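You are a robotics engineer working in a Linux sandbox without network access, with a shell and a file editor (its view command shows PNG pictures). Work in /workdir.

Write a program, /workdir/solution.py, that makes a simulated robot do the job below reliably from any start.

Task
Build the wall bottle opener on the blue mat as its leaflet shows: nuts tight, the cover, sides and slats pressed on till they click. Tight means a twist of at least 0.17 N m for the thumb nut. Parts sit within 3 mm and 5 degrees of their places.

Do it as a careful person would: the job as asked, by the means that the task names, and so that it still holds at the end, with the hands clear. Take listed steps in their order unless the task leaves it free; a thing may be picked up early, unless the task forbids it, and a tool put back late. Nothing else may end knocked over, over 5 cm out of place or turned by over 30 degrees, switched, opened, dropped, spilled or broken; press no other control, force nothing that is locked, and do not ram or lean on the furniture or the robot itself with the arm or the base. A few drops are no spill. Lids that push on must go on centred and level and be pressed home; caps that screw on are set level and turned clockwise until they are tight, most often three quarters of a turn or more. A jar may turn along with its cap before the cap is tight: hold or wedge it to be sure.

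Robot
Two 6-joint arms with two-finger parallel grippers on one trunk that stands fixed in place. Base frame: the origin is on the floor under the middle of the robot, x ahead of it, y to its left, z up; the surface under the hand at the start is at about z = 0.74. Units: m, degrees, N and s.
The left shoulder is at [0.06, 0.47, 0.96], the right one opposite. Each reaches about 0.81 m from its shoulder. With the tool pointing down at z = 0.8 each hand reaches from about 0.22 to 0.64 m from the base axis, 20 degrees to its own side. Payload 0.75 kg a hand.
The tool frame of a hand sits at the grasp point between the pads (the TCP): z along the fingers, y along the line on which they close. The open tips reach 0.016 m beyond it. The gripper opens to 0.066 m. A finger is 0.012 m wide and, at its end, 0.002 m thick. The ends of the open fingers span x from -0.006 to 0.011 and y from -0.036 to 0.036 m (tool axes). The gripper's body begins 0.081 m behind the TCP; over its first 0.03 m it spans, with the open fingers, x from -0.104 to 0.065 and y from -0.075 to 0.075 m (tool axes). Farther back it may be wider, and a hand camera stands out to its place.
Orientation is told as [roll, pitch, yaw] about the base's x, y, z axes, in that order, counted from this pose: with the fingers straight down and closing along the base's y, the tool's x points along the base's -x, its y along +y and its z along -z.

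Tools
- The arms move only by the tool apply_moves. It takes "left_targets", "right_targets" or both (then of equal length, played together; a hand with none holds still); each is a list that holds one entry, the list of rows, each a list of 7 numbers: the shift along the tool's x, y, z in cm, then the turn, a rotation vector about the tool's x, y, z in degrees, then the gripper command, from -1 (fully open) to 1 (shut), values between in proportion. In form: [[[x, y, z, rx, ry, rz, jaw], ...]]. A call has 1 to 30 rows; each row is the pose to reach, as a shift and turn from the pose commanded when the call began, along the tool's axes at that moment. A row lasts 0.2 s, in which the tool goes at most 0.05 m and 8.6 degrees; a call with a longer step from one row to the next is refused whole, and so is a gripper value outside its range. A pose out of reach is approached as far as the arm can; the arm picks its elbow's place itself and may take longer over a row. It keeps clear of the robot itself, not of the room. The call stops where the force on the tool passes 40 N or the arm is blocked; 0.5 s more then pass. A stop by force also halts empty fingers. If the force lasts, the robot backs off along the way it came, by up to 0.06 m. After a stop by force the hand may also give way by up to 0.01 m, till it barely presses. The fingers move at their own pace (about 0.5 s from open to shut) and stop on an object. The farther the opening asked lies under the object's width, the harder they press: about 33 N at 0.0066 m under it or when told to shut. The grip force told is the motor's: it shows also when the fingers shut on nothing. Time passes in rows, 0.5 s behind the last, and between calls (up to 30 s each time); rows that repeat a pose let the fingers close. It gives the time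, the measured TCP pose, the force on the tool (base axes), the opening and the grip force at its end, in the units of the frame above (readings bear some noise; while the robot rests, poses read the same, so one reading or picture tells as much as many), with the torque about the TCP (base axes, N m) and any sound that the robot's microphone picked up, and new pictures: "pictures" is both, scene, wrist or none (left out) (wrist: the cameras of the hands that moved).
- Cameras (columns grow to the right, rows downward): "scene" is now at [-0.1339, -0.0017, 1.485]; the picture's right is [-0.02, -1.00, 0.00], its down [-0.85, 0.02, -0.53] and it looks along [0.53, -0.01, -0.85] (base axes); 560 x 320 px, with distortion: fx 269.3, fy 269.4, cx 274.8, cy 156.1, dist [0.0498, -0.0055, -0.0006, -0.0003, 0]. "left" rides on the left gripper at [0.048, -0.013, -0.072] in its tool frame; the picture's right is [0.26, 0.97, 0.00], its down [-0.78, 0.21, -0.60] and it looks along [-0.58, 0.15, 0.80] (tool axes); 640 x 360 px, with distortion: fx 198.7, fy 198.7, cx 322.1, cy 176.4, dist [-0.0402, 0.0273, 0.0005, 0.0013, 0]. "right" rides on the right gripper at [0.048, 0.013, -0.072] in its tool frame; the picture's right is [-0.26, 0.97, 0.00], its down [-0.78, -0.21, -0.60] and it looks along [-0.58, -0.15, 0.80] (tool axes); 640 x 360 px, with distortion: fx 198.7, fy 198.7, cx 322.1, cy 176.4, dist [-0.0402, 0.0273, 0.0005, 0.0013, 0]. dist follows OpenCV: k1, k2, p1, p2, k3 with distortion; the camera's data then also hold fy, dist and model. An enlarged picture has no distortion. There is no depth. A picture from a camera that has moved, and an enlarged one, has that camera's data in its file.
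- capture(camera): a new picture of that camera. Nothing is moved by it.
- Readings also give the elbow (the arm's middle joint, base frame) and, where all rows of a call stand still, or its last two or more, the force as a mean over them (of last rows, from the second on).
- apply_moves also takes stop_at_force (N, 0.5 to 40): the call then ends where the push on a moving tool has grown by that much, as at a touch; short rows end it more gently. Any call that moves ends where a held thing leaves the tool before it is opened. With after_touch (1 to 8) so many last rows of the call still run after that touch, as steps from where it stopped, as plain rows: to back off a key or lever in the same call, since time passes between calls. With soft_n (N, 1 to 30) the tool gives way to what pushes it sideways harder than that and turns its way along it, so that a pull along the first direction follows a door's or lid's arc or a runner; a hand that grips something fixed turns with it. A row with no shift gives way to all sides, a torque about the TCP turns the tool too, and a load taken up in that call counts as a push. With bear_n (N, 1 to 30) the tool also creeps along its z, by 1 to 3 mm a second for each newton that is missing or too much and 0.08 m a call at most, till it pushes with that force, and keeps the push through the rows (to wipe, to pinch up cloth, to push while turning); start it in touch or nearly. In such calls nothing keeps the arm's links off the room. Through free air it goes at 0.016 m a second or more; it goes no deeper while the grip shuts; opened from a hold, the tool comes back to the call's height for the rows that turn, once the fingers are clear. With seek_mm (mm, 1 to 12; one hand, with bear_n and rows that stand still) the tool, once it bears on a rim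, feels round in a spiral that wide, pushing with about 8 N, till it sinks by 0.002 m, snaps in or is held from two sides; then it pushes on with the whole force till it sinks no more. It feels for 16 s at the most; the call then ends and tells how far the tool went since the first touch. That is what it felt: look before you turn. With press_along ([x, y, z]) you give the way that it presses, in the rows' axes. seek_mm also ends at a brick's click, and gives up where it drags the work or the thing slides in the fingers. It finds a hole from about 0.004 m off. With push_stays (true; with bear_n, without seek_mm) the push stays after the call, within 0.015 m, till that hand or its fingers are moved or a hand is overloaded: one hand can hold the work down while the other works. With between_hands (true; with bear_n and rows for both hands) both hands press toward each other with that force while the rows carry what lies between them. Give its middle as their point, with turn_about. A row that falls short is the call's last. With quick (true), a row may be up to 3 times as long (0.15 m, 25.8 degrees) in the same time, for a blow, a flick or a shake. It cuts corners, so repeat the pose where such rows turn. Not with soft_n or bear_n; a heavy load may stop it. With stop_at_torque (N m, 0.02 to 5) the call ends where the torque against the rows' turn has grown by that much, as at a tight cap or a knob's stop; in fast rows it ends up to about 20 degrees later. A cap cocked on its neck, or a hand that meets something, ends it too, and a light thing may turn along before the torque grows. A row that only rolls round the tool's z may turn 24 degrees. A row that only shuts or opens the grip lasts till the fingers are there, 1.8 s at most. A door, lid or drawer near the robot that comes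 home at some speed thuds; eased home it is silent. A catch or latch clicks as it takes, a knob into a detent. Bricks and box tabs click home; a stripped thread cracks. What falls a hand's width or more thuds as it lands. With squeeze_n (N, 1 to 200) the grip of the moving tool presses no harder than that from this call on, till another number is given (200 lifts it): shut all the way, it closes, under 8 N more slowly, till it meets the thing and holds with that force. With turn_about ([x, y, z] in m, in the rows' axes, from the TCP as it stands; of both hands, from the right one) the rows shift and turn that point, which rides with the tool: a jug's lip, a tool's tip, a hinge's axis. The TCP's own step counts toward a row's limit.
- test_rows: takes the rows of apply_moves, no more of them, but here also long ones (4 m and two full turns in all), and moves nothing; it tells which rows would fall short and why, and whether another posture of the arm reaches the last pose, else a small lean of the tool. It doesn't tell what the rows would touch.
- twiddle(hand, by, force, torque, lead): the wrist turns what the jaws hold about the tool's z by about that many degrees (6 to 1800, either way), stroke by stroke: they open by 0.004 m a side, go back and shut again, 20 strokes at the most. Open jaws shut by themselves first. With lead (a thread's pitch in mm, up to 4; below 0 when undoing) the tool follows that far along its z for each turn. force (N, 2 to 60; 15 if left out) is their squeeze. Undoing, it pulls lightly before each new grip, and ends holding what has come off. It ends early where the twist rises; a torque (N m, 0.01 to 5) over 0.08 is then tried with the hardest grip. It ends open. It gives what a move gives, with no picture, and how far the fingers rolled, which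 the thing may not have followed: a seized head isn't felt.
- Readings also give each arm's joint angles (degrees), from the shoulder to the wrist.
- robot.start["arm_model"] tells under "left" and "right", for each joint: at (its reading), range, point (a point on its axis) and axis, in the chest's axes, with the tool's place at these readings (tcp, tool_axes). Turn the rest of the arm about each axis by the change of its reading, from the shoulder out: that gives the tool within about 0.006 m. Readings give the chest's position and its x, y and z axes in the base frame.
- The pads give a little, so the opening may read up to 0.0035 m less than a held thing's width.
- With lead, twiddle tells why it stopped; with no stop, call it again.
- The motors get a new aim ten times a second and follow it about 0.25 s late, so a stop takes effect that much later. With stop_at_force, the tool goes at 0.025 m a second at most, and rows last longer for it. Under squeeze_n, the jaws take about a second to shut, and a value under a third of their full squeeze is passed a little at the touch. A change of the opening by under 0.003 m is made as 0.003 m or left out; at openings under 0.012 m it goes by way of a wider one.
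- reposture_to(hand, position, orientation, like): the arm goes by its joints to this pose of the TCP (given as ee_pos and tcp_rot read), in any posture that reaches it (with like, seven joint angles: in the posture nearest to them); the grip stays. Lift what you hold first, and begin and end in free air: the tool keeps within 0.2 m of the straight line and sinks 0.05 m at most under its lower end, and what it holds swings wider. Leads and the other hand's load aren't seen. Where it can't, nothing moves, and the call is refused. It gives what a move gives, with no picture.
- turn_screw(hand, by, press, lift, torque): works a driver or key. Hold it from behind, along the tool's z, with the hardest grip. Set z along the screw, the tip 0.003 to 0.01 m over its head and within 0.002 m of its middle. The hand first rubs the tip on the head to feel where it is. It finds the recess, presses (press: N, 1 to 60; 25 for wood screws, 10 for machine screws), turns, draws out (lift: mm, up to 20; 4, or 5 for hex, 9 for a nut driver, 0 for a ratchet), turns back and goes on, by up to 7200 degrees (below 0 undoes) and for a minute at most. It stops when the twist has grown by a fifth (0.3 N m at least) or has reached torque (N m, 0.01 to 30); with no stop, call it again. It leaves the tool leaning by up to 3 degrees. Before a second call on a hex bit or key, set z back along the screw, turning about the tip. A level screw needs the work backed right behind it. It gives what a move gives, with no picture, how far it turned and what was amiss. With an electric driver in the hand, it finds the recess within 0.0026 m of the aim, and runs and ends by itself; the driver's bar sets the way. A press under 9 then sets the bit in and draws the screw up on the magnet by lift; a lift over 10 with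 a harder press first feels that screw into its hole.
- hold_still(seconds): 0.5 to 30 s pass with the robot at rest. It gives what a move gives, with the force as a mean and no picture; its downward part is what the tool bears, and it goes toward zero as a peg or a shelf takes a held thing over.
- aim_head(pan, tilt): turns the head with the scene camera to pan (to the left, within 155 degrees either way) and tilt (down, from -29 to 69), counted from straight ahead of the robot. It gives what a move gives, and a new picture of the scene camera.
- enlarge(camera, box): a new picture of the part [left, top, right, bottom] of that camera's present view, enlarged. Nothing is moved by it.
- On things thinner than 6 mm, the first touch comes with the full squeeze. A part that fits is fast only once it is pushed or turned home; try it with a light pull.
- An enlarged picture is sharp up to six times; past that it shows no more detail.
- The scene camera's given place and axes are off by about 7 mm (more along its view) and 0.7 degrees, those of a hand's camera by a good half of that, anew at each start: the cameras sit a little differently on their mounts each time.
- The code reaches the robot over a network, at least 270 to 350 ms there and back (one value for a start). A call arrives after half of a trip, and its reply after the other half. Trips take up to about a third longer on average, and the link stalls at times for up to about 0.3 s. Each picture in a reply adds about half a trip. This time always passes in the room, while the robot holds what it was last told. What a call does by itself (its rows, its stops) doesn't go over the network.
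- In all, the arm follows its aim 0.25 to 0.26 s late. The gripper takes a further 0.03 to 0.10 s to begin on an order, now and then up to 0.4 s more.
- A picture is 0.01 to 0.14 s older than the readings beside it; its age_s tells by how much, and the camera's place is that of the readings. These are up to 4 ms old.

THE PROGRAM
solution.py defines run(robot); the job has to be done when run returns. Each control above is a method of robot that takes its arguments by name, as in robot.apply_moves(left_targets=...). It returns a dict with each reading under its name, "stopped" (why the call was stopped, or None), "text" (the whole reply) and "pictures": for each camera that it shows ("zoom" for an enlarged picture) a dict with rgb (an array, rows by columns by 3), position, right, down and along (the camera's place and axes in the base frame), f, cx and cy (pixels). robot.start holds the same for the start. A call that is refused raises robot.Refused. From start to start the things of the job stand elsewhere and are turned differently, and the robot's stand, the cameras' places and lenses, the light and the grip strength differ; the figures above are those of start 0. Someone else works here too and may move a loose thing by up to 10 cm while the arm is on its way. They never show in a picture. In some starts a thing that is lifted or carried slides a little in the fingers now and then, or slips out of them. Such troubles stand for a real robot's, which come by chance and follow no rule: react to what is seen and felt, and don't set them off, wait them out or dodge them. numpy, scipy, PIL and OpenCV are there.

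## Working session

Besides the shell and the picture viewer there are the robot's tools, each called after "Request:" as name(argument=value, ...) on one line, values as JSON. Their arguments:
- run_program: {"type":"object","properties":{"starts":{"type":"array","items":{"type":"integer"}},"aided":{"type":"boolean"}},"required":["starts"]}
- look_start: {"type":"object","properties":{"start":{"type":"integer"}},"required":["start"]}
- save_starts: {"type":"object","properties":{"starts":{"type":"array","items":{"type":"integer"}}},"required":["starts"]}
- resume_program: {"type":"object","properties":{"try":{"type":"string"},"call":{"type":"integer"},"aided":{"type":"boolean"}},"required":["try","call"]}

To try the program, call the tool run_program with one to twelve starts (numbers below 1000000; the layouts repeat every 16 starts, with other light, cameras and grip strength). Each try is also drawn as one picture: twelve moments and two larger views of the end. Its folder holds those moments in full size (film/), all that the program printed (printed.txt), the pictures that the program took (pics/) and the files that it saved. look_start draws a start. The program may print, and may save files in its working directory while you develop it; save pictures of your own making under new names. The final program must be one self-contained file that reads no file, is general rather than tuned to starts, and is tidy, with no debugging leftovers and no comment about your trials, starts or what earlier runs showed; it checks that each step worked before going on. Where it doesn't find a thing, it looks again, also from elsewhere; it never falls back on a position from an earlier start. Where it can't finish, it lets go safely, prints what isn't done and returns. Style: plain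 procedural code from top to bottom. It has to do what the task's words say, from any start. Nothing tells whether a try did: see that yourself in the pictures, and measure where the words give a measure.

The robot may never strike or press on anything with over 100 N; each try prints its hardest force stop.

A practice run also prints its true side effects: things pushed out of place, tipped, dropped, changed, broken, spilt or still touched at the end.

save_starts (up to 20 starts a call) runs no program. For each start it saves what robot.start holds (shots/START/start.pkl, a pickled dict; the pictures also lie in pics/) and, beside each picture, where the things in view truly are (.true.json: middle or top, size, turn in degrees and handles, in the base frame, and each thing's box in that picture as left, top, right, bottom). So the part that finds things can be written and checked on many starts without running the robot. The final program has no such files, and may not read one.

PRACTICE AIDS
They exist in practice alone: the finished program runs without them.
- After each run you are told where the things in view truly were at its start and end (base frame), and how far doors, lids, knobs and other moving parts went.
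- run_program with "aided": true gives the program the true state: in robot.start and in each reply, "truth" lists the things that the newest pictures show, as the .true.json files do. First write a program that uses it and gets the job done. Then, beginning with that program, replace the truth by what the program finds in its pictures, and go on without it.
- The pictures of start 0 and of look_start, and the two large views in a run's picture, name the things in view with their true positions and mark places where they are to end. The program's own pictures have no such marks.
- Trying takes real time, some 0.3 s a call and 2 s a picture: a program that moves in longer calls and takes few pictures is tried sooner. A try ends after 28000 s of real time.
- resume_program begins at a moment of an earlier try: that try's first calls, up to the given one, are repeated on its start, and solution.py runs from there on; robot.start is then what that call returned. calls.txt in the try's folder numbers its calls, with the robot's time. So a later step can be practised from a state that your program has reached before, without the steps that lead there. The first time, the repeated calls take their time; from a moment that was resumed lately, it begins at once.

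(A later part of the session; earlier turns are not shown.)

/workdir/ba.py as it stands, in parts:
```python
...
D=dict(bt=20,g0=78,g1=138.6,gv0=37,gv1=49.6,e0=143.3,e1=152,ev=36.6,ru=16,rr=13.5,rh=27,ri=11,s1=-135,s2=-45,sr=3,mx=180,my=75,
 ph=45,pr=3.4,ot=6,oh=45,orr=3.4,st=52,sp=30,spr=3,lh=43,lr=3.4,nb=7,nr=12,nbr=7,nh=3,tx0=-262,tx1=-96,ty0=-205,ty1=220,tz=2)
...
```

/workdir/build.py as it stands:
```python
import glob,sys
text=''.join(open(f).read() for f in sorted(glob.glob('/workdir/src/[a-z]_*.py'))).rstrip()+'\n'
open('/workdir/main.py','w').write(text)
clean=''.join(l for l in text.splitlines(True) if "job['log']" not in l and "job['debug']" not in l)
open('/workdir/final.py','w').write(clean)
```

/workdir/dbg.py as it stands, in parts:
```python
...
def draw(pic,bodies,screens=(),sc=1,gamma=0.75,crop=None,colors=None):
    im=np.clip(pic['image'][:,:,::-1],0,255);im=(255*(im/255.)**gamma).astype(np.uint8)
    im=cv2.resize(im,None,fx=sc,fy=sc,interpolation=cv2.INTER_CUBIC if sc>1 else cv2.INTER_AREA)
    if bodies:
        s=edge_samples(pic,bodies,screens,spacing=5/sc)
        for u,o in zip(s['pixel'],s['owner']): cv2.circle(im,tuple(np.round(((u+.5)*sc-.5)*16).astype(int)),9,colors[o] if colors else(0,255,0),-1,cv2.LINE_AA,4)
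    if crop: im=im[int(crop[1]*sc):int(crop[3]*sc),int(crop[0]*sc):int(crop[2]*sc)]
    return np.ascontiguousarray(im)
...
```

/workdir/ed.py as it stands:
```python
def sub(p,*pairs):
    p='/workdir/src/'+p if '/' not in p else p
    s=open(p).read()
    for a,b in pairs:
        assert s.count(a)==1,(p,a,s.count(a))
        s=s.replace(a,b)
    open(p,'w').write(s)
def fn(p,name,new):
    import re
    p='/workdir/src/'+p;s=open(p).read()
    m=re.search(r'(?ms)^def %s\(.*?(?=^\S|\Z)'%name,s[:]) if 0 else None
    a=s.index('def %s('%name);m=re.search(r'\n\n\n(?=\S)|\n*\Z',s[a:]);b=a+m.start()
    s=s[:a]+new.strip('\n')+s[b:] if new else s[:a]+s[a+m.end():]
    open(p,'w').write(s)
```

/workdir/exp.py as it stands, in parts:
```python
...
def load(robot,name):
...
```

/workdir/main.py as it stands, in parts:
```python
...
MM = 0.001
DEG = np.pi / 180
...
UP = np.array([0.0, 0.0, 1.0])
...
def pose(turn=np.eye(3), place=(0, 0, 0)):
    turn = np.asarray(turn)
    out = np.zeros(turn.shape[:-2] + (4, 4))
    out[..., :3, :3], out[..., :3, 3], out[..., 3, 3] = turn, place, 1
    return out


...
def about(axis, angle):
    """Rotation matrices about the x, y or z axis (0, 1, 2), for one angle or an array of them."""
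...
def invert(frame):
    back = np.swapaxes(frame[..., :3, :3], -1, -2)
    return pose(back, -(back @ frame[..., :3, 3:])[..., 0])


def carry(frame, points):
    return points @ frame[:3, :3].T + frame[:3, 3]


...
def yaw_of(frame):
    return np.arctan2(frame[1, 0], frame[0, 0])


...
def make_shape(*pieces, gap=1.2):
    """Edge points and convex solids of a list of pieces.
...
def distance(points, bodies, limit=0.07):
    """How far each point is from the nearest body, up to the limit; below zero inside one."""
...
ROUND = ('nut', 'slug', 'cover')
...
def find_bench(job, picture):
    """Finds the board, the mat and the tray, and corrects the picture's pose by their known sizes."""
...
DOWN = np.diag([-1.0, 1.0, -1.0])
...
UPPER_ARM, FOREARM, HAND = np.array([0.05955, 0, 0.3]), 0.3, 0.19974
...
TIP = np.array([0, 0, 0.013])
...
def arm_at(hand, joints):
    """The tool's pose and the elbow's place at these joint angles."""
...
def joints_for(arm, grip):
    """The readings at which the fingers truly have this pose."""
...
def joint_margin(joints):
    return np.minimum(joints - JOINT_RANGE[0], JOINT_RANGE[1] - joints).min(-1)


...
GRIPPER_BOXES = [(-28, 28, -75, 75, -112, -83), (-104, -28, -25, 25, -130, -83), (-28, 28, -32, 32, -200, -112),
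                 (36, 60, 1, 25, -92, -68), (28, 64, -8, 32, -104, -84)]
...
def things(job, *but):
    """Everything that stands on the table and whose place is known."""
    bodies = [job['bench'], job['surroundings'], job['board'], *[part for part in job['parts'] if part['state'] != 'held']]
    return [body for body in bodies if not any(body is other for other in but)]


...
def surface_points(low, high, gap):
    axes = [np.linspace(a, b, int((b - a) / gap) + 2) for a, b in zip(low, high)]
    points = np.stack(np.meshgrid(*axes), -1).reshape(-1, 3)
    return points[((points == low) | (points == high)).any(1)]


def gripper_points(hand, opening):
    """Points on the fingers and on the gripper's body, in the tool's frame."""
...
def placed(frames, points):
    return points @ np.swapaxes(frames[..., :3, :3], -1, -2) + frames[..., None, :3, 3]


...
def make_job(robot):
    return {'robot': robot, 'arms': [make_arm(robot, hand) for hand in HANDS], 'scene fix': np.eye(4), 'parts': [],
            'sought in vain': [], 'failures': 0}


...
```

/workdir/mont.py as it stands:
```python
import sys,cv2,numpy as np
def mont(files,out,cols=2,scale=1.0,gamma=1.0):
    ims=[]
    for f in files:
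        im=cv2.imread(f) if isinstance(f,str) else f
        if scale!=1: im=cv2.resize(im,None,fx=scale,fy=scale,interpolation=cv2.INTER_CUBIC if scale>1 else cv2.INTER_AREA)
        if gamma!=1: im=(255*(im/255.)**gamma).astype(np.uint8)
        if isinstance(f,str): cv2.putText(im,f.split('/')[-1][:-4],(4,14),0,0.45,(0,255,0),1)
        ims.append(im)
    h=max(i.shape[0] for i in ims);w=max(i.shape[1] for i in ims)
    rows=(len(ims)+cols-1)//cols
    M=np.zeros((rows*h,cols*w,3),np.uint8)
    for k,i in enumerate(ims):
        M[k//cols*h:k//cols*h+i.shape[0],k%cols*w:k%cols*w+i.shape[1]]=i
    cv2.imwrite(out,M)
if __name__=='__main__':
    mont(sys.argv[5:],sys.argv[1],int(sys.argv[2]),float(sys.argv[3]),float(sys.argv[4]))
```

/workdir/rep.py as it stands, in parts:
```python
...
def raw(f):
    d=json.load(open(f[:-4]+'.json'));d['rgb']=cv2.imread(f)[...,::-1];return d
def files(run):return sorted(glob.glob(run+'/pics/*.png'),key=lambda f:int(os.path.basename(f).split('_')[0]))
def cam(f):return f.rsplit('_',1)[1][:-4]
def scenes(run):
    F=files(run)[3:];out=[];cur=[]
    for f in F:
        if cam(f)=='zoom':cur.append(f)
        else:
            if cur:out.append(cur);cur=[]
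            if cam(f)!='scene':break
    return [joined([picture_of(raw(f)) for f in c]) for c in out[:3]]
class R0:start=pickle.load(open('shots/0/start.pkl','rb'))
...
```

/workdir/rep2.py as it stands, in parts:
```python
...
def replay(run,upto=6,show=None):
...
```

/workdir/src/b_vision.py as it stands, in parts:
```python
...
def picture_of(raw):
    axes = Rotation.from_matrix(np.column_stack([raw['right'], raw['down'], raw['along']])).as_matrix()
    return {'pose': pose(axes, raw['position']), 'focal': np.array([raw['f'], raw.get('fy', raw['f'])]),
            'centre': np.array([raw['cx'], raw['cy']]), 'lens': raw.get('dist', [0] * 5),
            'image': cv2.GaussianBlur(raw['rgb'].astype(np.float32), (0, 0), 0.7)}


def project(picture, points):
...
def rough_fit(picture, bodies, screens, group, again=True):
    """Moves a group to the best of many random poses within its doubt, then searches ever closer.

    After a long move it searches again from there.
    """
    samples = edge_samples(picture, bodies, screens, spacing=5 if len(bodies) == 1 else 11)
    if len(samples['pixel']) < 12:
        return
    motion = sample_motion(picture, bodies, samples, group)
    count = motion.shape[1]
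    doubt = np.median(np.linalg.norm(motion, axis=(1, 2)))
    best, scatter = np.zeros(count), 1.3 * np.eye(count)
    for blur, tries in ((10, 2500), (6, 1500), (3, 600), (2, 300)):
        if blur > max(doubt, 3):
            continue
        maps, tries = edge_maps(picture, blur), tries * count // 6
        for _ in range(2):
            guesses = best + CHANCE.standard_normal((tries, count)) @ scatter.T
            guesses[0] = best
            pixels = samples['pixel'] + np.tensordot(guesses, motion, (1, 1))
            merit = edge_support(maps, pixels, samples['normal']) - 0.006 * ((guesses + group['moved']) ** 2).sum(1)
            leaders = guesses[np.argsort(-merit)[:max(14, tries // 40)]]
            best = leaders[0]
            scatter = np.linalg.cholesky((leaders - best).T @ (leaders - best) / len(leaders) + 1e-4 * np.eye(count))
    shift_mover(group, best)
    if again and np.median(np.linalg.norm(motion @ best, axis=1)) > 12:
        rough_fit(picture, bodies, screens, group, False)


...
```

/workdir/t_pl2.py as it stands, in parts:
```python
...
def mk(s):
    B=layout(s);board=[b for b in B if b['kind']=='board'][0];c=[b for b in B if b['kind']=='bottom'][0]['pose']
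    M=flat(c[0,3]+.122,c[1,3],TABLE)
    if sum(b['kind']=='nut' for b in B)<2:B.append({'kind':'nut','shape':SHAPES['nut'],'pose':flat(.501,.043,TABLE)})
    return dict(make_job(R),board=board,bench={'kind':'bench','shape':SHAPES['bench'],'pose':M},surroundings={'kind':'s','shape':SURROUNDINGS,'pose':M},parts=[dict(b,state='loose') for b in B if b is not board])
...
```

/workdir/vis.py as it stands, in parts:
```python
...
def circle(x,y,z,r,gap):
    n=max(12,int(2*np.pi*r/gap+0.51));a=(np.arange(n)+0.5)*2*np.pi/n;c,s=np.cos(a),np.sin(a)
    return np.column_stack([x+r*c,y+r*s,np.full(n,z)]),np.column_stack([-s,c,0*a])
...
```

```bash
cd /workdir; export PYTHONPATH=.:$PYTHONPATH OMP_NUM_THREADS=1; python3 - <<'EOF'
from ed import *
sub('b_vision.py',("np.linalg.norm(motion @ best, axis=1)","np.linalg.norm(best @ motion, axis=1)"))
EOF
python3 build.py; (python3 rep2.py 17 18 20 21 > /tmp/o1 2>&1 &  python3 rep2.py 23 25 26 27 > /tmp/o2 2>&1; wait); cat /tmp/o1 /tmp/o2; (timeout 400 python3 t_pl2.py 0 1 2 3 4 5 6 > /tmp/o1 2>&1 &  timeout 400 python3 t_pl2.py 7 8 9 10 11 13 15 > /tmp/o2 2>&1; wait); cat /tmp/o1 /tmp/o2; cat > t_x.py <<'EOF'
from t_pl2 import *
for s in range(16):
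    j=mk(s);M=j['bench']['pose'];P=lambda b:tuple(int(round(x)) for x in carry(invert(M),b['pose'][:3,3])[:2]*1e3)
    print(s,tuple(int(x) for x in M[:2,3]*1e3),int(yaw_of(j['board']['pose'])/DEG),[(b['kind'],P(b)) for b in j['parts'] if b['kind'] in ROUND])
EOF
python3 t_x.py
```

```text
17 l5 0.80 0.78 16/3.3 | l1 0.82 0.81 3/0.8 | l1 0.76 0.74 2/0.1 | r5 0.79 0.79 19/7.2 | r1 0.74 0.81 9/0.3 | r1 0.76 0.80 1/0.3 [] opener 6/-1 12s
18 l5 0.74 0.77 8/2.2 | l1 0.75 0.75 1/0.4 | l5 0.70 0.70 3/0.3 | r1 0.82 0.82 5/2.7 | r1 0.78 0.84 3/0.4 | r1 0.76 0.71 2/0.4 []  12s
20 l5 0.78 0.75 9/1.8 | l1 0.77 0.77 8/0.7 | l1 0.77 0.81 1/0.5 | r5 0.73 0.77 10/1.6 | r1 0.74 0.81 5/0.7 | r1 0.74 0.75 4/0.7 [] nut 3/0 12s
21 l5 0.79 0.76 8/2.7 | l1 0.80 0.82 2/0.4 | l1 0.72 0.71 1/0.2 | r1 0.82 0.86 8/3.4 | r1 0.78 0.83 6/0.5 | r1 0.79 0.87 3/0.5 [] slug 4/0 11s
23 l5 0.77 0.80 19/5.8 | l1 0.78 0.75 4/0.8 | l1 0.71 0.70 1/0.3 | r5 0.81 0.76 24/4.0 | r1 0.77 0.84 8/0.5 | r1 0.78 0.80 3/0.5 []  11s
25 l5 0.73 0.69 10/6.6 | l5 0.80 0.83 12/1.9 | l5 0.73 0.81 10/2.2 | r1 0.82 0.88 5/3.6 | r1 0.75 0.86 4/0.8 | r1 0.80 0.83 2/0.3 []  12s
26 l5 0.80 0.83 10/4.2 | l1 0.82 0.90 1/0.2 | l1 0.80 0.81 1/0.2 | r5 0.76 0.80 12/3.3 | r5 0.70 0.72 4/0.4 | r1 0.73 0.73 3/0.4 [] slat 3/0 12s
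27 l5 0.78 0.81 10/9.8 | l1 0.79 0.78 4/0.7 | l1 0.75 0.76 3/0.9 | r5 0.79 0.88 9/3.2 | r1 0.79 0.86 2/0.1 | r1 0.81 0.84 2/0.3 []  12s
0 l1 l1 l2~5 l2~4 l2 r2 r0 r3 r0 r1 r1 3s
1 l1 l1 l2~5 l1~5 l2 Rl1 l3 l5 l1 l3 l1 6s
2 l3 l4 l2~3 l2~3 r5 r4 r1 [rB1>-18,-41,-6]r2 [rB1>1,-0,-0]r1 r1 r2 10s
3 l1 l1 l2~5 l2~4 r3 r2 r0 r3 r0 r1 r1 3s
4 [lS1>-28,-3,2]l2 l3 Rl2~4 l1~2 r2 r1 r0 r5 r0 r0 r1 15s
5 l1 l1 l2~5 l1~4 l1 Rl1 l8 [lP2>-19,60,4]l4 [lP2>0,0,0]l1 l6 l2 14s
6 l1 l1 l2~5 l1~4 l3 r2 r0 r3 r0 r1 r1 3s
7 l1 l1 l1~5 l1~4 Rl3 Rl2 r3 [rB2>-18,-61,-6]r3 [rB2>1,-0,-0]r3 r2 l4 15s
8 l1 l1 l2~5 l0~5 Rl1 Rl1 l3 l5 l1 l2 l1 7s
9 l1 l2 l4~5 l1~4 Rl3 Rl2 r3 [rB2>-18,-61,-6]r3 [rB2>1,-0,-0]r3 r2 Rl5 20s
10 r8 Rr9 RRr1~4 r1~3 r4 Rl1 l0 l2 [rP6>-5,-0,3][lB0>1,0,1]l0 l1 Rl2 24s
11 l1 l1 l3~5 l1~5 Rl1 Rl1 l3 l5 l1 l2 l1 12s
13 l1 l1 l3~5 l1~4 r3 r2 r0 r3 r0 r0 r1 5s
15 l2 l2 l2~5 l2~3 r3 r1 r0 r1 r0 r0 r0 3s
0 (534, 40) -90 [('slug', (-276, 88)), ('nut', (96, 173)), ('nut', (-10, 215)), ('cover', (66, -233))]
1 (534, 140) -90 [('slug', (-129, -225)), ('nut', (-45, 204)), ('nut', (25, 212)), ('cover', (3, -227))]
2 (585, 40) -90 [('slug', (28, -214)), ('nut', (-77, 216)), ('cover', (88, -247)), ('nut', (-84, 3))]
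3 (534, 40) -90 [('slug', (-195, -243)), ('nut', (-56, 222)), ('nut', (55, 222)), ('cover', (-53, -240))]
4 (585, -10) -93 [('slug', (-162, -233)), ('nut', (-65, 191)), ('nut', (76, 198)), ('cover', (-24, -241))]
5 (585, 140) -90 [('slug', (-261, -40)), ('nut', (-45, 214)), ('nut', (71, 210)), ('cover', (-69, -237))]
6 (534, 40) -90 [('slug', (-261, -108)), ('nut', (16, 209)), ('nut', (-82, 65)), ('cover', (36, -253))]
7 (585, 90) -90 [('slug', (-41, -203)), ('nut', (-162, 234)), ('nut', (-71, 202)), ('cover', (32, -239))]
8 (534, 140) -90 [('slug', (-25, -217)), ('nut', (-270, -12)), ('nut', (40, 216)), ('cover', (39, -230))]
9 (585, 90) -90 [('slug', (-88, -247)), ('nut', (-41, 204)), ('nut', (105, 187)), ('cover', (96, -225))]
10 (534, 40) 96 [('slug', (-173, -238)), ('nut', (-2, 215)), ('nut', (49, 209)), ('cover', (57, -233))]
11 (534, 140) -90 [('slug', (56, -233)), ('nut', (112, 190)), ('nut', (10, 222)), ('cover', (0, -240))]
12 (534, -60) -91 [('slug', (-72, -54)), ('nut', (121, 233)), ('nut', (25, 202)), ('cover', (-43, -244))]
13 (534, 40) -90 [('slug', (-172, -237)), ('nut', (-22, 215)), ('nut', (86, 216)), ('cover', (-13, -222))]
14 (534, 40) -90 [('slug', (-180, -237)), ('nut', (-32, 221)), ('nut', (145, 279)), ('cover', (64, -214))]
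15 (534, -10) -90 [('slug', (-85, -53)), ('nut', (-21, 211)), ('nut', (38, 211)), ('cover', (-51, -218))]
```

```bash
cd /workdir; export PYTHONPATH=.:$PYTHONPATH OMP_NUM_THREADS=1; python3 - <<'EOF'
import json,glob
for s in (14,12):
  seen={}
  for f in glob.glob(f'shots/{s}/pics/*.true.json'):
    T=json.load(open(f));T=T if isinstance(T,list) else T.get('things',T)
    for t in T:seen[(t['name'],tuple(t.get('centre',t.get('top'))))]=t
  for t in seen.values():
    c=t.get('centre',t.get('top'))
    if c[1]>(.24 if s==14 else .12) and c[1]<(.5 if s==14 else .4):print(s,{k:v for k,v in t.items() if k not in('box',)})
EOF
ls runs | grep -E 'start(12|14)$'; ls shots/14/pics; cat lay.py dbg.py
```

```text
14 {'name': 'thumb nut', 'centre': [0.503, 0.261, 0.75], 'size': [0.024, 0.024, 0.021], 'yaw': 108.0, 'tilt': 0, 'foot_top_z': [0.74, 0.761]}
14 {'name': 'thumb nut', 'centre': [0.68, 0.319, 0.75], 'size': [0.024, 0.024, 0.021], 'yaw': -52.0, 'tilt': 0, 'foot_top_z': [0.74, 0.761]}
14 {'name': 'end panel', 'centre': [0.505, 0.304, 0.874], 'size': [0.19, 0.012, 0.256], 'yaw': 0.0, 'tilt': 0, 'foot_top_z': [0.746, 1.002]}
14 {'name': 'end panel', 'centre': [0.505, 0.368, 0.874], 'size': [0.19, 0.012, 0.256], 'yaw': 0.0, 'tilt': 0, 'foot_top_z': [0.746, 1.002]}
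14 {'name': 'long divider', 'centre': [0.335, 0.407, 0.786], 'size': [0.21, 0.006, 0.076], 'yaw': -90.0, 'tilt': 0, 'foot_top_z': [0.748, 0.824]}
14 {'name': 'short divider', 'centre': [0.505, 0.433, 0.781], 'size': [0.135, 0.006, 0.07], 'yaw': 0.0, 'tilt': 0, 'foot_top_z': [0.746, 0.816]}
12 {'name': 'thumb nut', 'centre': [0.656, 0.173, 0.75], 'size': [0.024, 0.024, 0.021], 'yaw': 96.0, 'tilt': 0, 'foot_top_z': [0.74, 0.761]}
12 {'name': 'thumb nut', 'centre': [0.56, 0.142, 0.75], 'size': [0.024, 0.024, 0.021], 'yaw': 36.0, 'tilt': 0, 'foot_top_z': [0.74, 0.761]}
12 {'name': 'end panel', 'centre': [0.505, 0.204, 0.874], 'size': [0.19, 0.012, 0.256], 'yaw': 0.0, 'tilt': 0, 'foot_top_z': [0.746, 1.002]}
12 {'name': 'end panel', 'centre': [0.505, 0.268, 0.874], 'size': [0.19, 0.012, 0.256], 'yaw': 0.0, 'tilt': 0, 'foot_top_z': [0.746, 1.002]}
12 {'name': 'long divider', 'centre': [0.335, 0.307, 0.786], 'size': [0.21, 0.006, 0.076], 'yaw': -90.0, 'tilt': 0, 'foot_top_z': [0.748, 0.824]}
12 {'name': 'short divider', 'centre': [0.505, 0.333, 0.781], 'size': [0.135, 0.006, 0.07], 'yaw': 0.0, 'tilt': 0, 'foot_top_z': [0.746, 0.816]}
005_start14
007_start12
000_left.json
000_left.png
000_left.true.json
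000_right.json
000_right.png
000_right.true.json
000_scene.json
000_scene.png
000_scene.true.json
from col import *
import json
def layout(s):
    seen=[]
    for f in glob.glob(f'shots/{s}/pics/*.true.json'):
        d=json.load(open(f));d=d['things'] if isinstance(d,dict) and 'things' in d else d
        for t in d:
            if t['name'] in NAMES and not any(o['name']==t['name'] and size(np.array(o['centre'])-t['centre'])<.003 for o in seen): seen.append(t)
    return truth_bodies(seen)
if __name__=='__main__':
    for s in range(16):
        B=sorted(layout(s),key=lambda b:b['kind'])
        print(s,' '.join('%s(%.0f,%.0f,%.0f%s)'%(b['kind'][:3],*(b['pose'][:3,3]*1e3-(0,0,740)),'' if b['kind'] in ROUND else ';%.0f'%(yaw_of(b['pose'])/DEG)) for b in B))
from main import *
import pickle,glob,time
from mont import mont
np.set_printoptions(precision=2,suppress=True,linewidth=200)
cv2.setNumThreads(1)
def draw(pic,bodies,screens=(),sc=1,gamma=0.75,crop=None,colors=None):
    im=np.clip(pic['image'][:,:,::-1],0,255);im=(255*(im/255.)**gamma).astype(np.uint8)
    im=cv2.resize(im,None,fx=sc,fy=sc,interpolation=cv2.INTER_CUBIC if sc>1 else cv2.INTER_AREA)
    if bodies:
        s=edge_samples(pic,bodies,screens,spacing=5/sc)
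        for u,o in zip(s['pixel'],s['owner']): cv2.circle(im,tuple(np.round(((u+.5)*sc-.5)*16).astype(int)),9,colors[o] if colors else(0,255,0),-1,cv2.LINE_AA,4)
    if crop: im=im[int(crop[1]*sc):int(crop[3]*sc),int(crop[0]*sc):int(crop[2]*sc)]
    return np.ascontiguousarray(im)
DOWN=np.diag([-1.,1,-1])
def readT(r,h): return pose(Rotation.from_euler('xyz',r[h+'_tcp_rot'],degrees=True).as_matrix()@DOWN,r[h+'_ee_pos'])
```

Request:
look_start(start=14)

```text
clock: 0.0
left_ee_pos: [0.4119, 0.2122, 0.9839]
left_tcp_rot: [0.8, 1.0, -0.2]
left_wrist_force: [-0.3, 0.1, -0.4]
left_moment: [-0.01, 0.0, 0.01]
left_finger_gap: 0.066
left_finger_force: 0.1
left_joint angles: [36.2, 16.9, 0.0, 81.9, 0.0, 82.5, 36.0]
left_elbow: [0.176, 0.3851, 1.2298]
right_ee_pos: [0.3295, -0.1249, 1.0352]
right_tcp_rot: [-1.0, 0.8, 0.3]
right_wrist_force: [0.8, 1.0, -0.1]
right_moment: [0.02, 0.0, -0.01]
right_finger_gap: 0.066
right_finger_force: 0.0
right_joint angles: [52.0, 16.5, 0.0, 72.6, 0.1, 92.1, 51.6]
right_elbow: [0.148, -0.358, 1.231]
chest position: [-0.0, -0.0, 0.9601]
chest axes: [[1.0, 0.0, 0.0], [0.0, 1.0, 0.0], [0.0, 0.0, 1.0]]
head pan, tilt: [-1.7, 53.6]
pictures: runs/030_start14/pics/000_scene.png, runs/030_start14/pics/000_right.png, runs/030_start14/pics/000_left.png
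```

```bash
cd /workdir; ls runs/005_start14/pics | head -30; ls runs/007_start12/pics | head; export PYTHONPATH=.:$PYTHONPATH; sed -n 1,30p rep.py
```

```text
000_left.json
000_left.png
000_right.json
000_right.png
000_scene.json
000_scene.png
003_scene.json
003_scene.png
004_zoom.json
004_zoom.png
005_zoom.json
005_zoom.png
006_zoom.json
006_zoom.png
007_zoom.json
007_zoom.png
008_zoom.json
008_zoom.png
009_right.json
009_right.png
011_zoom.json
011_zoom.png
012_right.json
012_right.png
013_right.json
013_right.png
015_zoom.json
015_zoom.png
016_right.json
016_right.png
000_left.json
000_left.png
000_right.json
000_right.png
000_scene.json
000_scene.png
003_scene.json
003_scene.png
004_zoom.json
004_zoom.png
"""offline replay of the first pictures of a run"""
from lay import *
import main,os,sys,time
def raw(f):
    d=json.load(open(f[:-4]+'.json'));d['rgb']=cv2.imread(f)[...,::-1];return d
def files(run):return sorted(glob.glob(run+'/pics/*.png'),key=lambda f:int(os.path.basename(f).split('_')[0]))
def cam(f):return f.rsplit('_',1)[1][:-4]
def scenes(run):
    F=files(run)[3:];out=[];cur=[]
    for f in F:
        if cam(f)=='zoom':cur.append(f)
        else:
            if cur:out.append(cur);cur=[]
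            if cam(f)!='scene':break
    return [joined([picture_of(raw(f)) for f in c]) for c in out[:3]]
class R0:start=pickle.load(open('shots/0/start.pkl','rb'))
def truth(run):
    s=int(run.split('start')[1])%16;B=layout(s)
    if s==2:B.append({'kind':'nut','shape':SHAPES['nut'],'pose':flat(.501,.043,TABLE)})
    return B
def errs(job,B):
    tb=[x for x in B if x['kind']=='board'][0];out=[]
    for f in job['parts']:
        k=f['kind'];r=invert(job['board']['pose'])@f['pose'];d=min((difference(invert(tb['pose'])@t['pose'],r) for t in B if t['kind']==k),key=lambda d:size(d[:3]));per=SYMMETRY[k]
        out.append((k,size(d[:3])*1e3,0 if k in ROUND else (d[5]/DEG+per/2)%per-per/2))
    return out
RUNS=sorted(glob.glob('runs/02[79]_start*'))
if __name__=='__main__':
  for run in [r for r in RUNS if len(sys.argv)<2 or r.split('start')[1] in sys.argv[1:]]:
    B=truth(run);tb=[x for x in B if x['kind']=='board'][0]
```

View /workdir/runs/029_start26/L012.jpg

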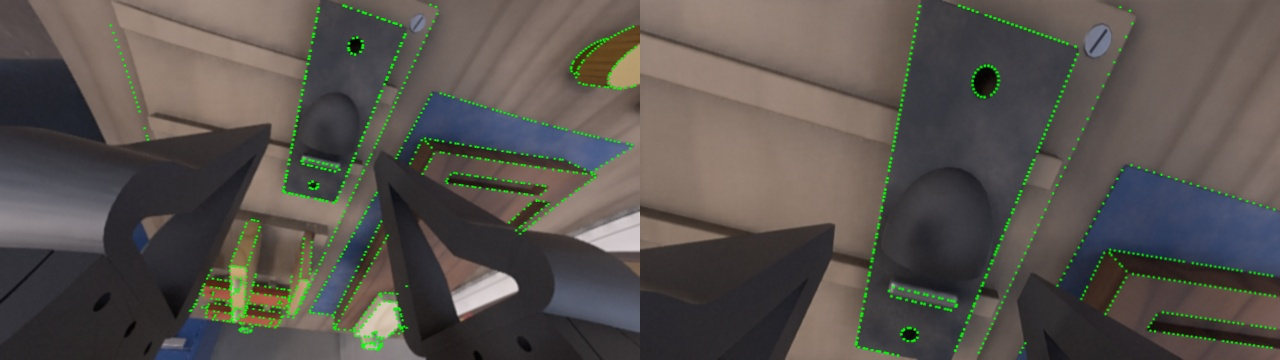

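```bash
cd /workdir; export PYTHONPATH=.:$PYTHONPATH OMP_NUM_THREADS=1; cat > t_x.py <<'EOF'
from rep2 import *
from scipy.spatial import ConvexHull
def wire(pic,M,sc=1):
    im=draw(pic,[],sc=sc)
    for pts in PIECES:
        pts=np.array(pts,float)*MM
        for a,b in zip(pts,np.roll(pts,1,0)):
            u,d=project(pic,carry(M,np.linspace(a,b,20)))
            for x,dd in zip(u,d):
                if dd>.02:cv2.circle(im,tuple(np.round((x+.5)*sc).astype(int)),1,(0,255,0),-1)
    return im
PIECES=[[(x,y,z) for x,z in((-127,20),(-127,127),(-102,127),(-57,262),(-3,262),(42,127),(67,127),(67,20))] for y in(258,)]+[[(x,y,26) for x,y in((-88,246),(28,246),(28,520),(-88,520))],[(x,y,4) for x,y in((-257,243),(85,243),(85,700),(-257,700))]]
ims=[]
for run,n in(('runs/029_start18',6),('runs/029_start21',6)):
    pics=[];_l=look
    import rep2
    def lk(job,arm):
        r=_l(job,arm);pics.append(job['debug'][0][0]);return r
    rep2.look=lk
    job,out,B=replay(run,n);M=job['bench']['pose']
    p=scenes(run)[0];j2=make_job(R0);find_bench(j2,p);im=wire(p,j2['bench']['pose']);print(im.shape);ims.append(im)
    ims.append(wire(pics[0],M,1.5))
cv2.imwrite('v/a.png',ims[0]);cv2.imwrite('v/b.png',np.vstack([ims[1],ims[3]]))
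EOF
python3 t_x.py
```

```text
(470, 999, 3)
(392, 833, 3)
```

View /workdir/v/a.png

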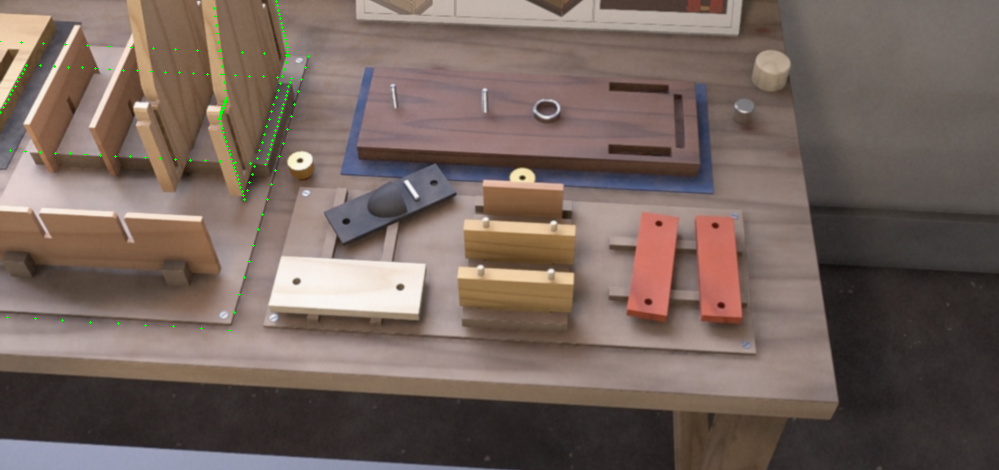

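View /workdir/v/b.png

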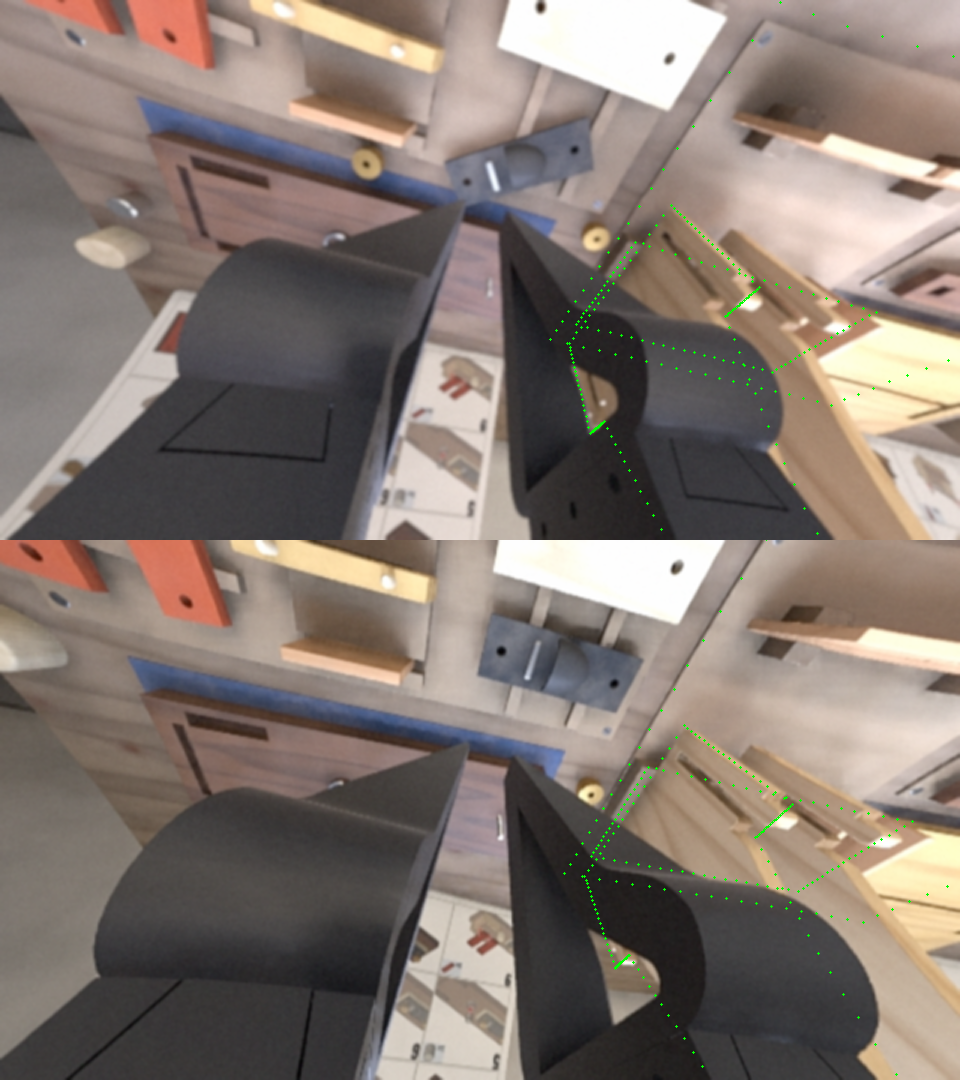

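```bash
cd /workdir; export PYTHONPATH=.:$PYTHONPATH OMP_NUM_THREADS=1; cat > t_x.py <<'EOF'
from t_pl2 import *
np.set_printoptions(precision=0,suppress=True,linewidth=200)
FINE=make_shape(('block', -295, 600, -268, 900, -40, 0), ('block', -257, 85, 243, 700, -9, 4),('block', -88, 28, 246, 520, 0, 26),
 *[('block',-125,66,y-6,y+6,20,127) for y in (264,328)],*[('hull', *[(x, y, z) for y in (c-6, c+6) for x, z in ((-102, 125), (42, 125), (-57, 262), (-3, 262))]) for c in (264,328)],
 ('block', -98, 40, 388, 470, 0, 78),('block', -205, -193, 262, 480, 0, 88),('hull', *[(x, y, z) for y in (-240, 240) for x, z in ((160, 0), (400, 0), (250, 270), (400, 270))]))
for s in (12,14):
    j=mk(s);j['surroundings']['shape']=FINE;arm=j['arms'][0]
    nut=max((p for p in j['parts'] if p['kind']=='nut'),key=lambda p:p['pose'][0,3]);obs=things(j,nut)
    for roll in (0,-10,10,-20,20,-30,30,-45,45):
        rows=list(itertools.product(range(0,360,5),range(-75,76,5)));c=nut['pose'][:3,3]+UP*.014
        G=[]
        for t,l in rows:
            ax=about(2,t*DEG)@about(0,roll*DEG)@DOWN@about(1,-l*DEG);G.append(pose(ax,c-ax@TIP))
        G=np.array(G);q=joints_for(arm,G);m=joint_margin(q);ok=m>0;G=G[ok];rows=np.array(rows)[ok];m=m[ok];q=q[ok]
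        if not len(G):continue
        f,b=gripper_points('left',.034)
        elbow=arm_at('left',q)[1];wrist=G[:,:3,3]-HAND*G[:,:3,2];fa=wrist[:,None]+np.linspace(0,1,20)[:,None]*(elbow-wrist)[:,None]
        F=distance(placed(G,f),obs,.03).min(1);B=distance(placed(G,b),obs,.03).min(1);A=distance(fa,obs).min(1)
        r=np.minimum(np.minimum(F+.003,B),A-.028);i=r.argmax()
        print(s,'roll',roll,'n>0',(r>0).sum(),rows[i],np.array([F[i],B[i],A[i]])*1e3,q[i]/DEG,carry(invert(j['bench']['pose']),wrist[i])*1e3)
EOF
python3 t_x.py
```

```text
12 roll 0 n>0 0 [300  55] [-5. -4. 50.] [-16.  60.  67. -80.  35. 107.] [ 34. 384. 136.]
12 roll -10 n>0 0 [ 95 -45] [-3. -4. 55.] [-15.  68.  45. -51.  53. -79.] [ 82. 381. 162.]
12 roll 10 n>0 0 [275  45] [ 3. -4. 55.] [-15.  68.  45. -51.  53. 101.] [ 82. 381. 162.]
12 roll -20 n>0 0 [ 90 -40] [-5. -3. 41.] [-17.  64.  53. -50.  45. -68.] [ 65. 370. 167.]
12 roll 20 n>0 0 [270  40] [ 0. -3. 41.] [-17.  64.  53. -50.  45. 112.] [ 65. 370. 167.]
12 roll -30 n>0 0 [330  35] [-6. -2. 39.] [-17.  62.  56. -53.  42.  38.] [ 59. 369. 164.]
12 roll 30 n>0 0 [250  25] [-1. -4. 25.] [-19.  62.  53. -40.  43. 123.] [ 61. 350. 180.]
12 roll -45 n>0 0 [340  30] [-4. -3. 60.] [-14.  65.  55. -64.  47.  34.] [ 66. 392. 144.]
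12 roll 45 n>0 0 [325  25] [-4. -1. 29.] [-39.  67.  48.  58.  52. -27.] [-31. 173. 150.]
14 roll 0 n>0 0 [120 -25] [ 9. -1. 30.] [  -7.   63.   45.  -23.   58. -117.] [100. 357. 206.]
14 roll -10 n>0 3 [310  25] [ 5.  6. 43.] [ -6.  68.  36. -27.  66.  51.] [113. 369. 203.]
14 roll 10 n>0 3 [130 -25] [ 5.  6. 43.] [  -6.   68.   36.  -27.   66. -129.] [113. 369. 203.]
14 roll -20 n>0 1 [320  30] [ 2.  1. 65.] [ -3.  66.  44. -38.  61.  48.] [104. 396. 187.]
14 roll 20 n>0 2 [140 -30] [ 2.  1. 65.] [  -3.   66.   44.  -38.   61. -132.] [104. 396. 187.]
14 roll -30 n>0 21 [25  0] [ 1. 10. 47.] [ -5.  64.  46. -31.  58. -17.] [100. 375. 198.]
14 roll 30 n>0 3 [245  30] [-1.  2. 70.] [ -2.  68.  42. -45.  63. 140.] [106. 414. 173.]
14 roll -45 n>0 0 [10  5] [-3.  0. 70.] [ -1.  67.  46. -50.  62.  10.] [101. 423. 163.]
14 roll 45 n>0 0 [250  30] [-4. -2. 68.] [ -1.  60.  65. -69.  46. 169.] [ 59. 424. 144.]
```

```bash
cd /workdir; export PYTHONPATH=.:$PYTHONPATH OMP_NUM_THREADS=1; cat > t_x.py <<'EOF'
from t_pl2 import *
from scipy.optimize import minimize
np.set_printoptions(precision=0,suppress=True,linewidth=200)
PC=[('block', -295, 600, -268, 900, -40, 0), ('block', -257, 85, 243, 700, -9, 4),('block', -88, 28, 246, 520, 0, 26),
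 ('block',-125,66,258,334,20,127),('hull', *[(x, y, z) for y in (258,334) for x, z in ((-102, 125), (42, 125), (-57, 262), (-3, 262))]),
 ('block', -98, 40, 334, 470, 0, 78),('block', -205, -193, 262, 480, 0, 88),('hull', *[(x, y, z) for y in (-240, 240) for x, z in ((160, 0), (400, 0), (250, 270), (400, 270))])]
FINE=make_shape(*PC)
f,_=gripper_points('left',.032)
b=np.vstack([surface_points(box[0::2], box[1::2], 10) for box in GRIPPER_BOXES]) * MM*(1,-1,1)
for s in (12,14):
    j=mk(s);j['surroundings']['shape']=FINE;arm=j['arms'][0]
    nut=max((p for p in j['parts'] if p['kind']=='nut'),key=lambda p:p['pose'][0,3]);obs=things(j,nut);c=nut['pose'][:3,3]+UP*.014
    def ev(X):
        ax=about(2,X[:,0]*DEG)@about(0,X[:,2]*DEG)@DOWN@about(1,-X[:,1]*DEG);G=pose(ax,c-ax@TIP);q=joints_for(arm,G);m=joint_margin(q)
        r=np.full(len(X),-1.);ok=m>-.05;G=G[ok]
        elbow=arm_at('left',q[ok])[1];wrist=G[:,:3,3]-HAND*G[:,:3,2];fa=wrist[:,None]+np.linspace(0,1,20)[:,None]*(elbow-wrist)[:,None]
        F=distance(placed(G,f),obs,.03).min(1);B=distance(placed(G,b),obs,.03).min(1);A=distance(fa,obs).min(1)
        r[ok]=np.min([F+.004,B,A-.028,m[ok]/DEG*.004],0)
        return r,(F,B,A,q[ok]/DEG,wrist,G)
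    rng=np.random.default_rng(0)
    for R in (0,15,30,45,90):
        X=rng.uniform((0,-80,-R),(360,80,R),(8000,3));r=ev(X)[0]
        for sg in (6,4,3,2,1):
            X=X[np.argsort(-r)[:40]];X=np.vstack([X,np.repeat(X,15,0)+rng.normal(0,sg,(600,3))]);X[:,2]=X[:,2].clip(-R,R);r=ev(X)[0]
        x=X[r.argmax()];rr,(F,B,A,q,w,G)=ev(x[None])
        P=placed(G,b)[0];D=[distance(P,[dict(j['surroundings'],shape=make_shape(p))]) for p in PC];k=np.argmin([d.min() for d in D])
        print(s,R,x,'%.1f'%(rr[0]*1e3),np.r_[F,B,A]*1e3,q[0],carry(invert(j['bench']['pose']),w[0])*1e3,'piece',k,'body pt',b[D[k].argmin()]*1e3,carry(invert(j['bench']['pose']),P[D[k].argmin()])*1e3,flush=True)
EOF
python3 t_x.py; cat body.py | head -40
```

```text
12 0 [24. 59.  0.] -15.2 [  4. -15.  40.] [ -41.   71.   47.   70.   56. -105.] [-46. 158. 122.] piece 3 body pt [-28.  75. -83.] [ 28. 273.  87.]
12 15 [17. 56. 12.] -11.3 [ -1. -11.  38.] [-41.  71.  46.  67.  56. -88.] [-41. 158. 129.] piece 3 body pt [-28.  75. -83.] [ 42. 269. 104.]
12 30 [ 53.  39. -25.] -8.8 [-4. -9. 25.] [ -38.   70.   40.   49.   57. -123.] [-16. 169. 163.] piece 3 body pt [-28.  75. -83.] [ 12. 267.  65.]
12 45 [323.  22.  45.] -2.2 [-3. -2. 26.] [-39.  69.  45.  56.  54. -22.] [-27. 170. 153.] piece 3 body pt [ 28.  66. -93.] [ 59. 260. 122.]
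12 90 [321.  22.  47.] -1.0 [-4. -1. 28.] [-39.  68.  47.  58.  53. -23.] [-30. 170. 149.] piece 3 body pt [ 64.   8. -84.] [ 20. 259.  65.]
14 0 [284.  44.   0.] -8.2 [ 8. -8. 70.] [ -1.  70.  40. -48.  66.  94.] [110. 423. 166.] piece 3 body pt [ -28.  -75. -102.] [ 58. 320. 116.]
14 15 [142. -19.  11.] -3.4 [ 6. -3. 28.] [  -8.   69.   33.  -20.   68. -145.] [115. 351. 211.] piece 3 body pt [-28.  75. -93.] [ 63. 272. 117.]
14 30 [ 45. -10. -24.] 6.2 [ 2.  6. 39.] [ -6.  66.  39. -26.  64. -40.] [109. 366. 204.] piece 3 body pt [ 28.  56. -83.] [ 72. 336.  81.]
14 45 [ 45. -10. -25.] 6.0 [ 2.  6. 41.] [ -6.  66.  40. -26.  63. -39.] [109. 368. 204.] piece 3 body pt [ 28.  56. -83.] [ 72. 337.  80.]
14 90 [ 46. -11. -25.] 5.9 [ 2.  7. 42.] [ -6.  66.  39. -27.  63. -39.] [109. 369. 203.] piece 3 body pt [ 28.  56. -83.] [ 72. 337.  80.]
from ba import *
from mont import mont
L=pickle.load(open('runs/006_start0/log.pkl','rb'));ims=[]
for i,e in enumerate(L):
    if e['tag']=='bodyz':
        v=view_of(e['pictures']['zoom']);T=read(L[i-1],'right');im=v['rgb'][:,:,::-1].copy();im=(255*(im/255.)**0.55).astype(np.uint8)
        for b in((-28,28,-75,75,-112,-85),(-104,-28,-25,25,-130,-85),(28,65,-8,34,-100,-66),(-25,25,-30,30,-200,-112)):
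            lo,hi=np.array(b[0::2])*1e-3,np.array(b[1::2])*1e-3
            C=np.array([[(lo,hi)[k>>j&1][j] for j in range(3)] for k in range(8)]);uv=project(v,v['T'],apply(T,C))[0].round().astype(int)
            for k in range(8):
                for j in range(3):
                    if not k>>j&1:cv2.line(im,tuple(uv[k]),tuple(uv[k|1<<j]),(0,255,0),1)
        ims.append(im)
mont([ims[i] for i in(0,1,3,5)],'v/a.png',2,1,1)
```

```bash
cd /workdir; export PYTHONPATH=.:$PYTHONPATH OMP_NUM_THREADS=1; python3 - <<'EOF'
import pickle
s=pickle.load(open('shots/0/start.pkl','rb'))
for j in s['arm_model']['left']['joints'] if 'joints' in s['arm_model']['left'] else s['arm_model']['left'].items():print(j)
EOF
cat t_map.py | head -30; grep -h "out of reach" runs/02*/replies.txt | cut -c1-220 | sort | uniq -c | sort -rn | head
```

```text
('at', [41.76, 12.84, 0.0, 85.56, 0.06, 82.83, 41.6])
('range', [[-175.0, 175.0], [-104.0, 70.0], [0.0, 0.0], [2.0, 178.0], [-175.0, 175.0], [-105.0, 126.0], [-175.0, 175.0]])
('point', [[0.06, 0.47, -0.048], [0.06, 0.47, 0.0], [0.06, 0.47, 0.0], [0.153, 0.3869, 0.2793], [0.3006, 0.2551, 0.25], [0.3744, 0.1892, 0.2354], [0.3727, 0.1907, 0.1307]])
('axis', [[0.0, 0.0, -1.0], [0.6661, 0.7459, 0.0], [0.0, 0.0, 0.0], [0.6661, 0.7459, 0.0], [-0.7379, 0.6589, 0.1461], [0.6659, 0.746, -0.001], [0.0167, -0.0136, 0.9998]])
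('slides', [False, False, False, False, False, False, False])
('tcp', [0.3712, 0.192, 0.0357])
('tool_axes', [[-0.9999, 0.0018, 0.0159], [0.002, 0.9999, 0.0135], [-0.0159, 0.0136, -0.9998]])
from t_pl2 import *
def pmap(s,n,poses):
    job=mk(s);S=list(STEPS)
    for k,place in S[:n]:
        p=[p for p in job['parts'] if p['kind']==k and p['state']=='loose'][0];p.update(pose=job['board']['pose']@place,state='set',place=place)
    k,place=S[n]
    for x,yaw in poses:
        row=[]
        for y in range(-60,61,20):
            g=job['bench']['pose']@flat(x*MM,y*MM,.002,(yaw-90)*DEG);pl=plan_fit(with_board_at(job,g),k,place,14)
            row.append(('%s%s%-2.0f'%('R'*(pl['move']=='rest'),pl['arm']['hand'][0],pl['cost']) if pl else '-').ljust(5)+('' if has_room(job,g) else 'x').ljust(2))
        print(x,yaw,'\t',' '.join(row),flush=True)
if __name__=='__main__':pmap(int(sys.argv[1]),int(sys.argv[2]),eval(sys.argv[3]))
```

```bash
cd /workdir; export PYTHONPATH=.:$PYTHONPATH OMP_NUM_THREADS=1; cat > t_x.py <<'EOF'
from rep2 import *
def wire(pic,M,sc=1):
    im=draw(pic,[],sc=sc)
    for pts in PIECES:
        pts=np.array(pts,float)*MM
        for a,b in zip(pts,np.roll(pts,1,0)):
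            u,d=project(pic,carry(M,np.linspace(a,b,20)))
            for x,dd in zip(u,d):
                if dd>.02:cv2.circle(im,tuple(np.round((x+.5)*sc).astype(int)),1,(0,255,0),-1)
    return im
PIECES=[[(x,y,z) for x,z in((-127,20),(-127,127),(-102,127),(-57,262),(-3,262),(42,127),(67,127),(67,20))] for y in(258,)]+[[(160,a,0),(160,b,0),(250,b,270),(250,a,270)] for a,b in((-240,240),(500,900))]
run='runs/029_start20'
f=[f for f in files(run)[3:] if cam(f)=='scene'][0]
p=picture_of(raw(f));z=scenes(run)[0];j2=make_job(R0);g=z['pose'];find_bench(j2,z);p['pose']=z['pose']@invert(g)@p['pose']
cv2.imwrite('v/a.png',wire(p,j2['bench']['pose'],2))
EOF
python3 t_x.py
```

```text
(no output)
```

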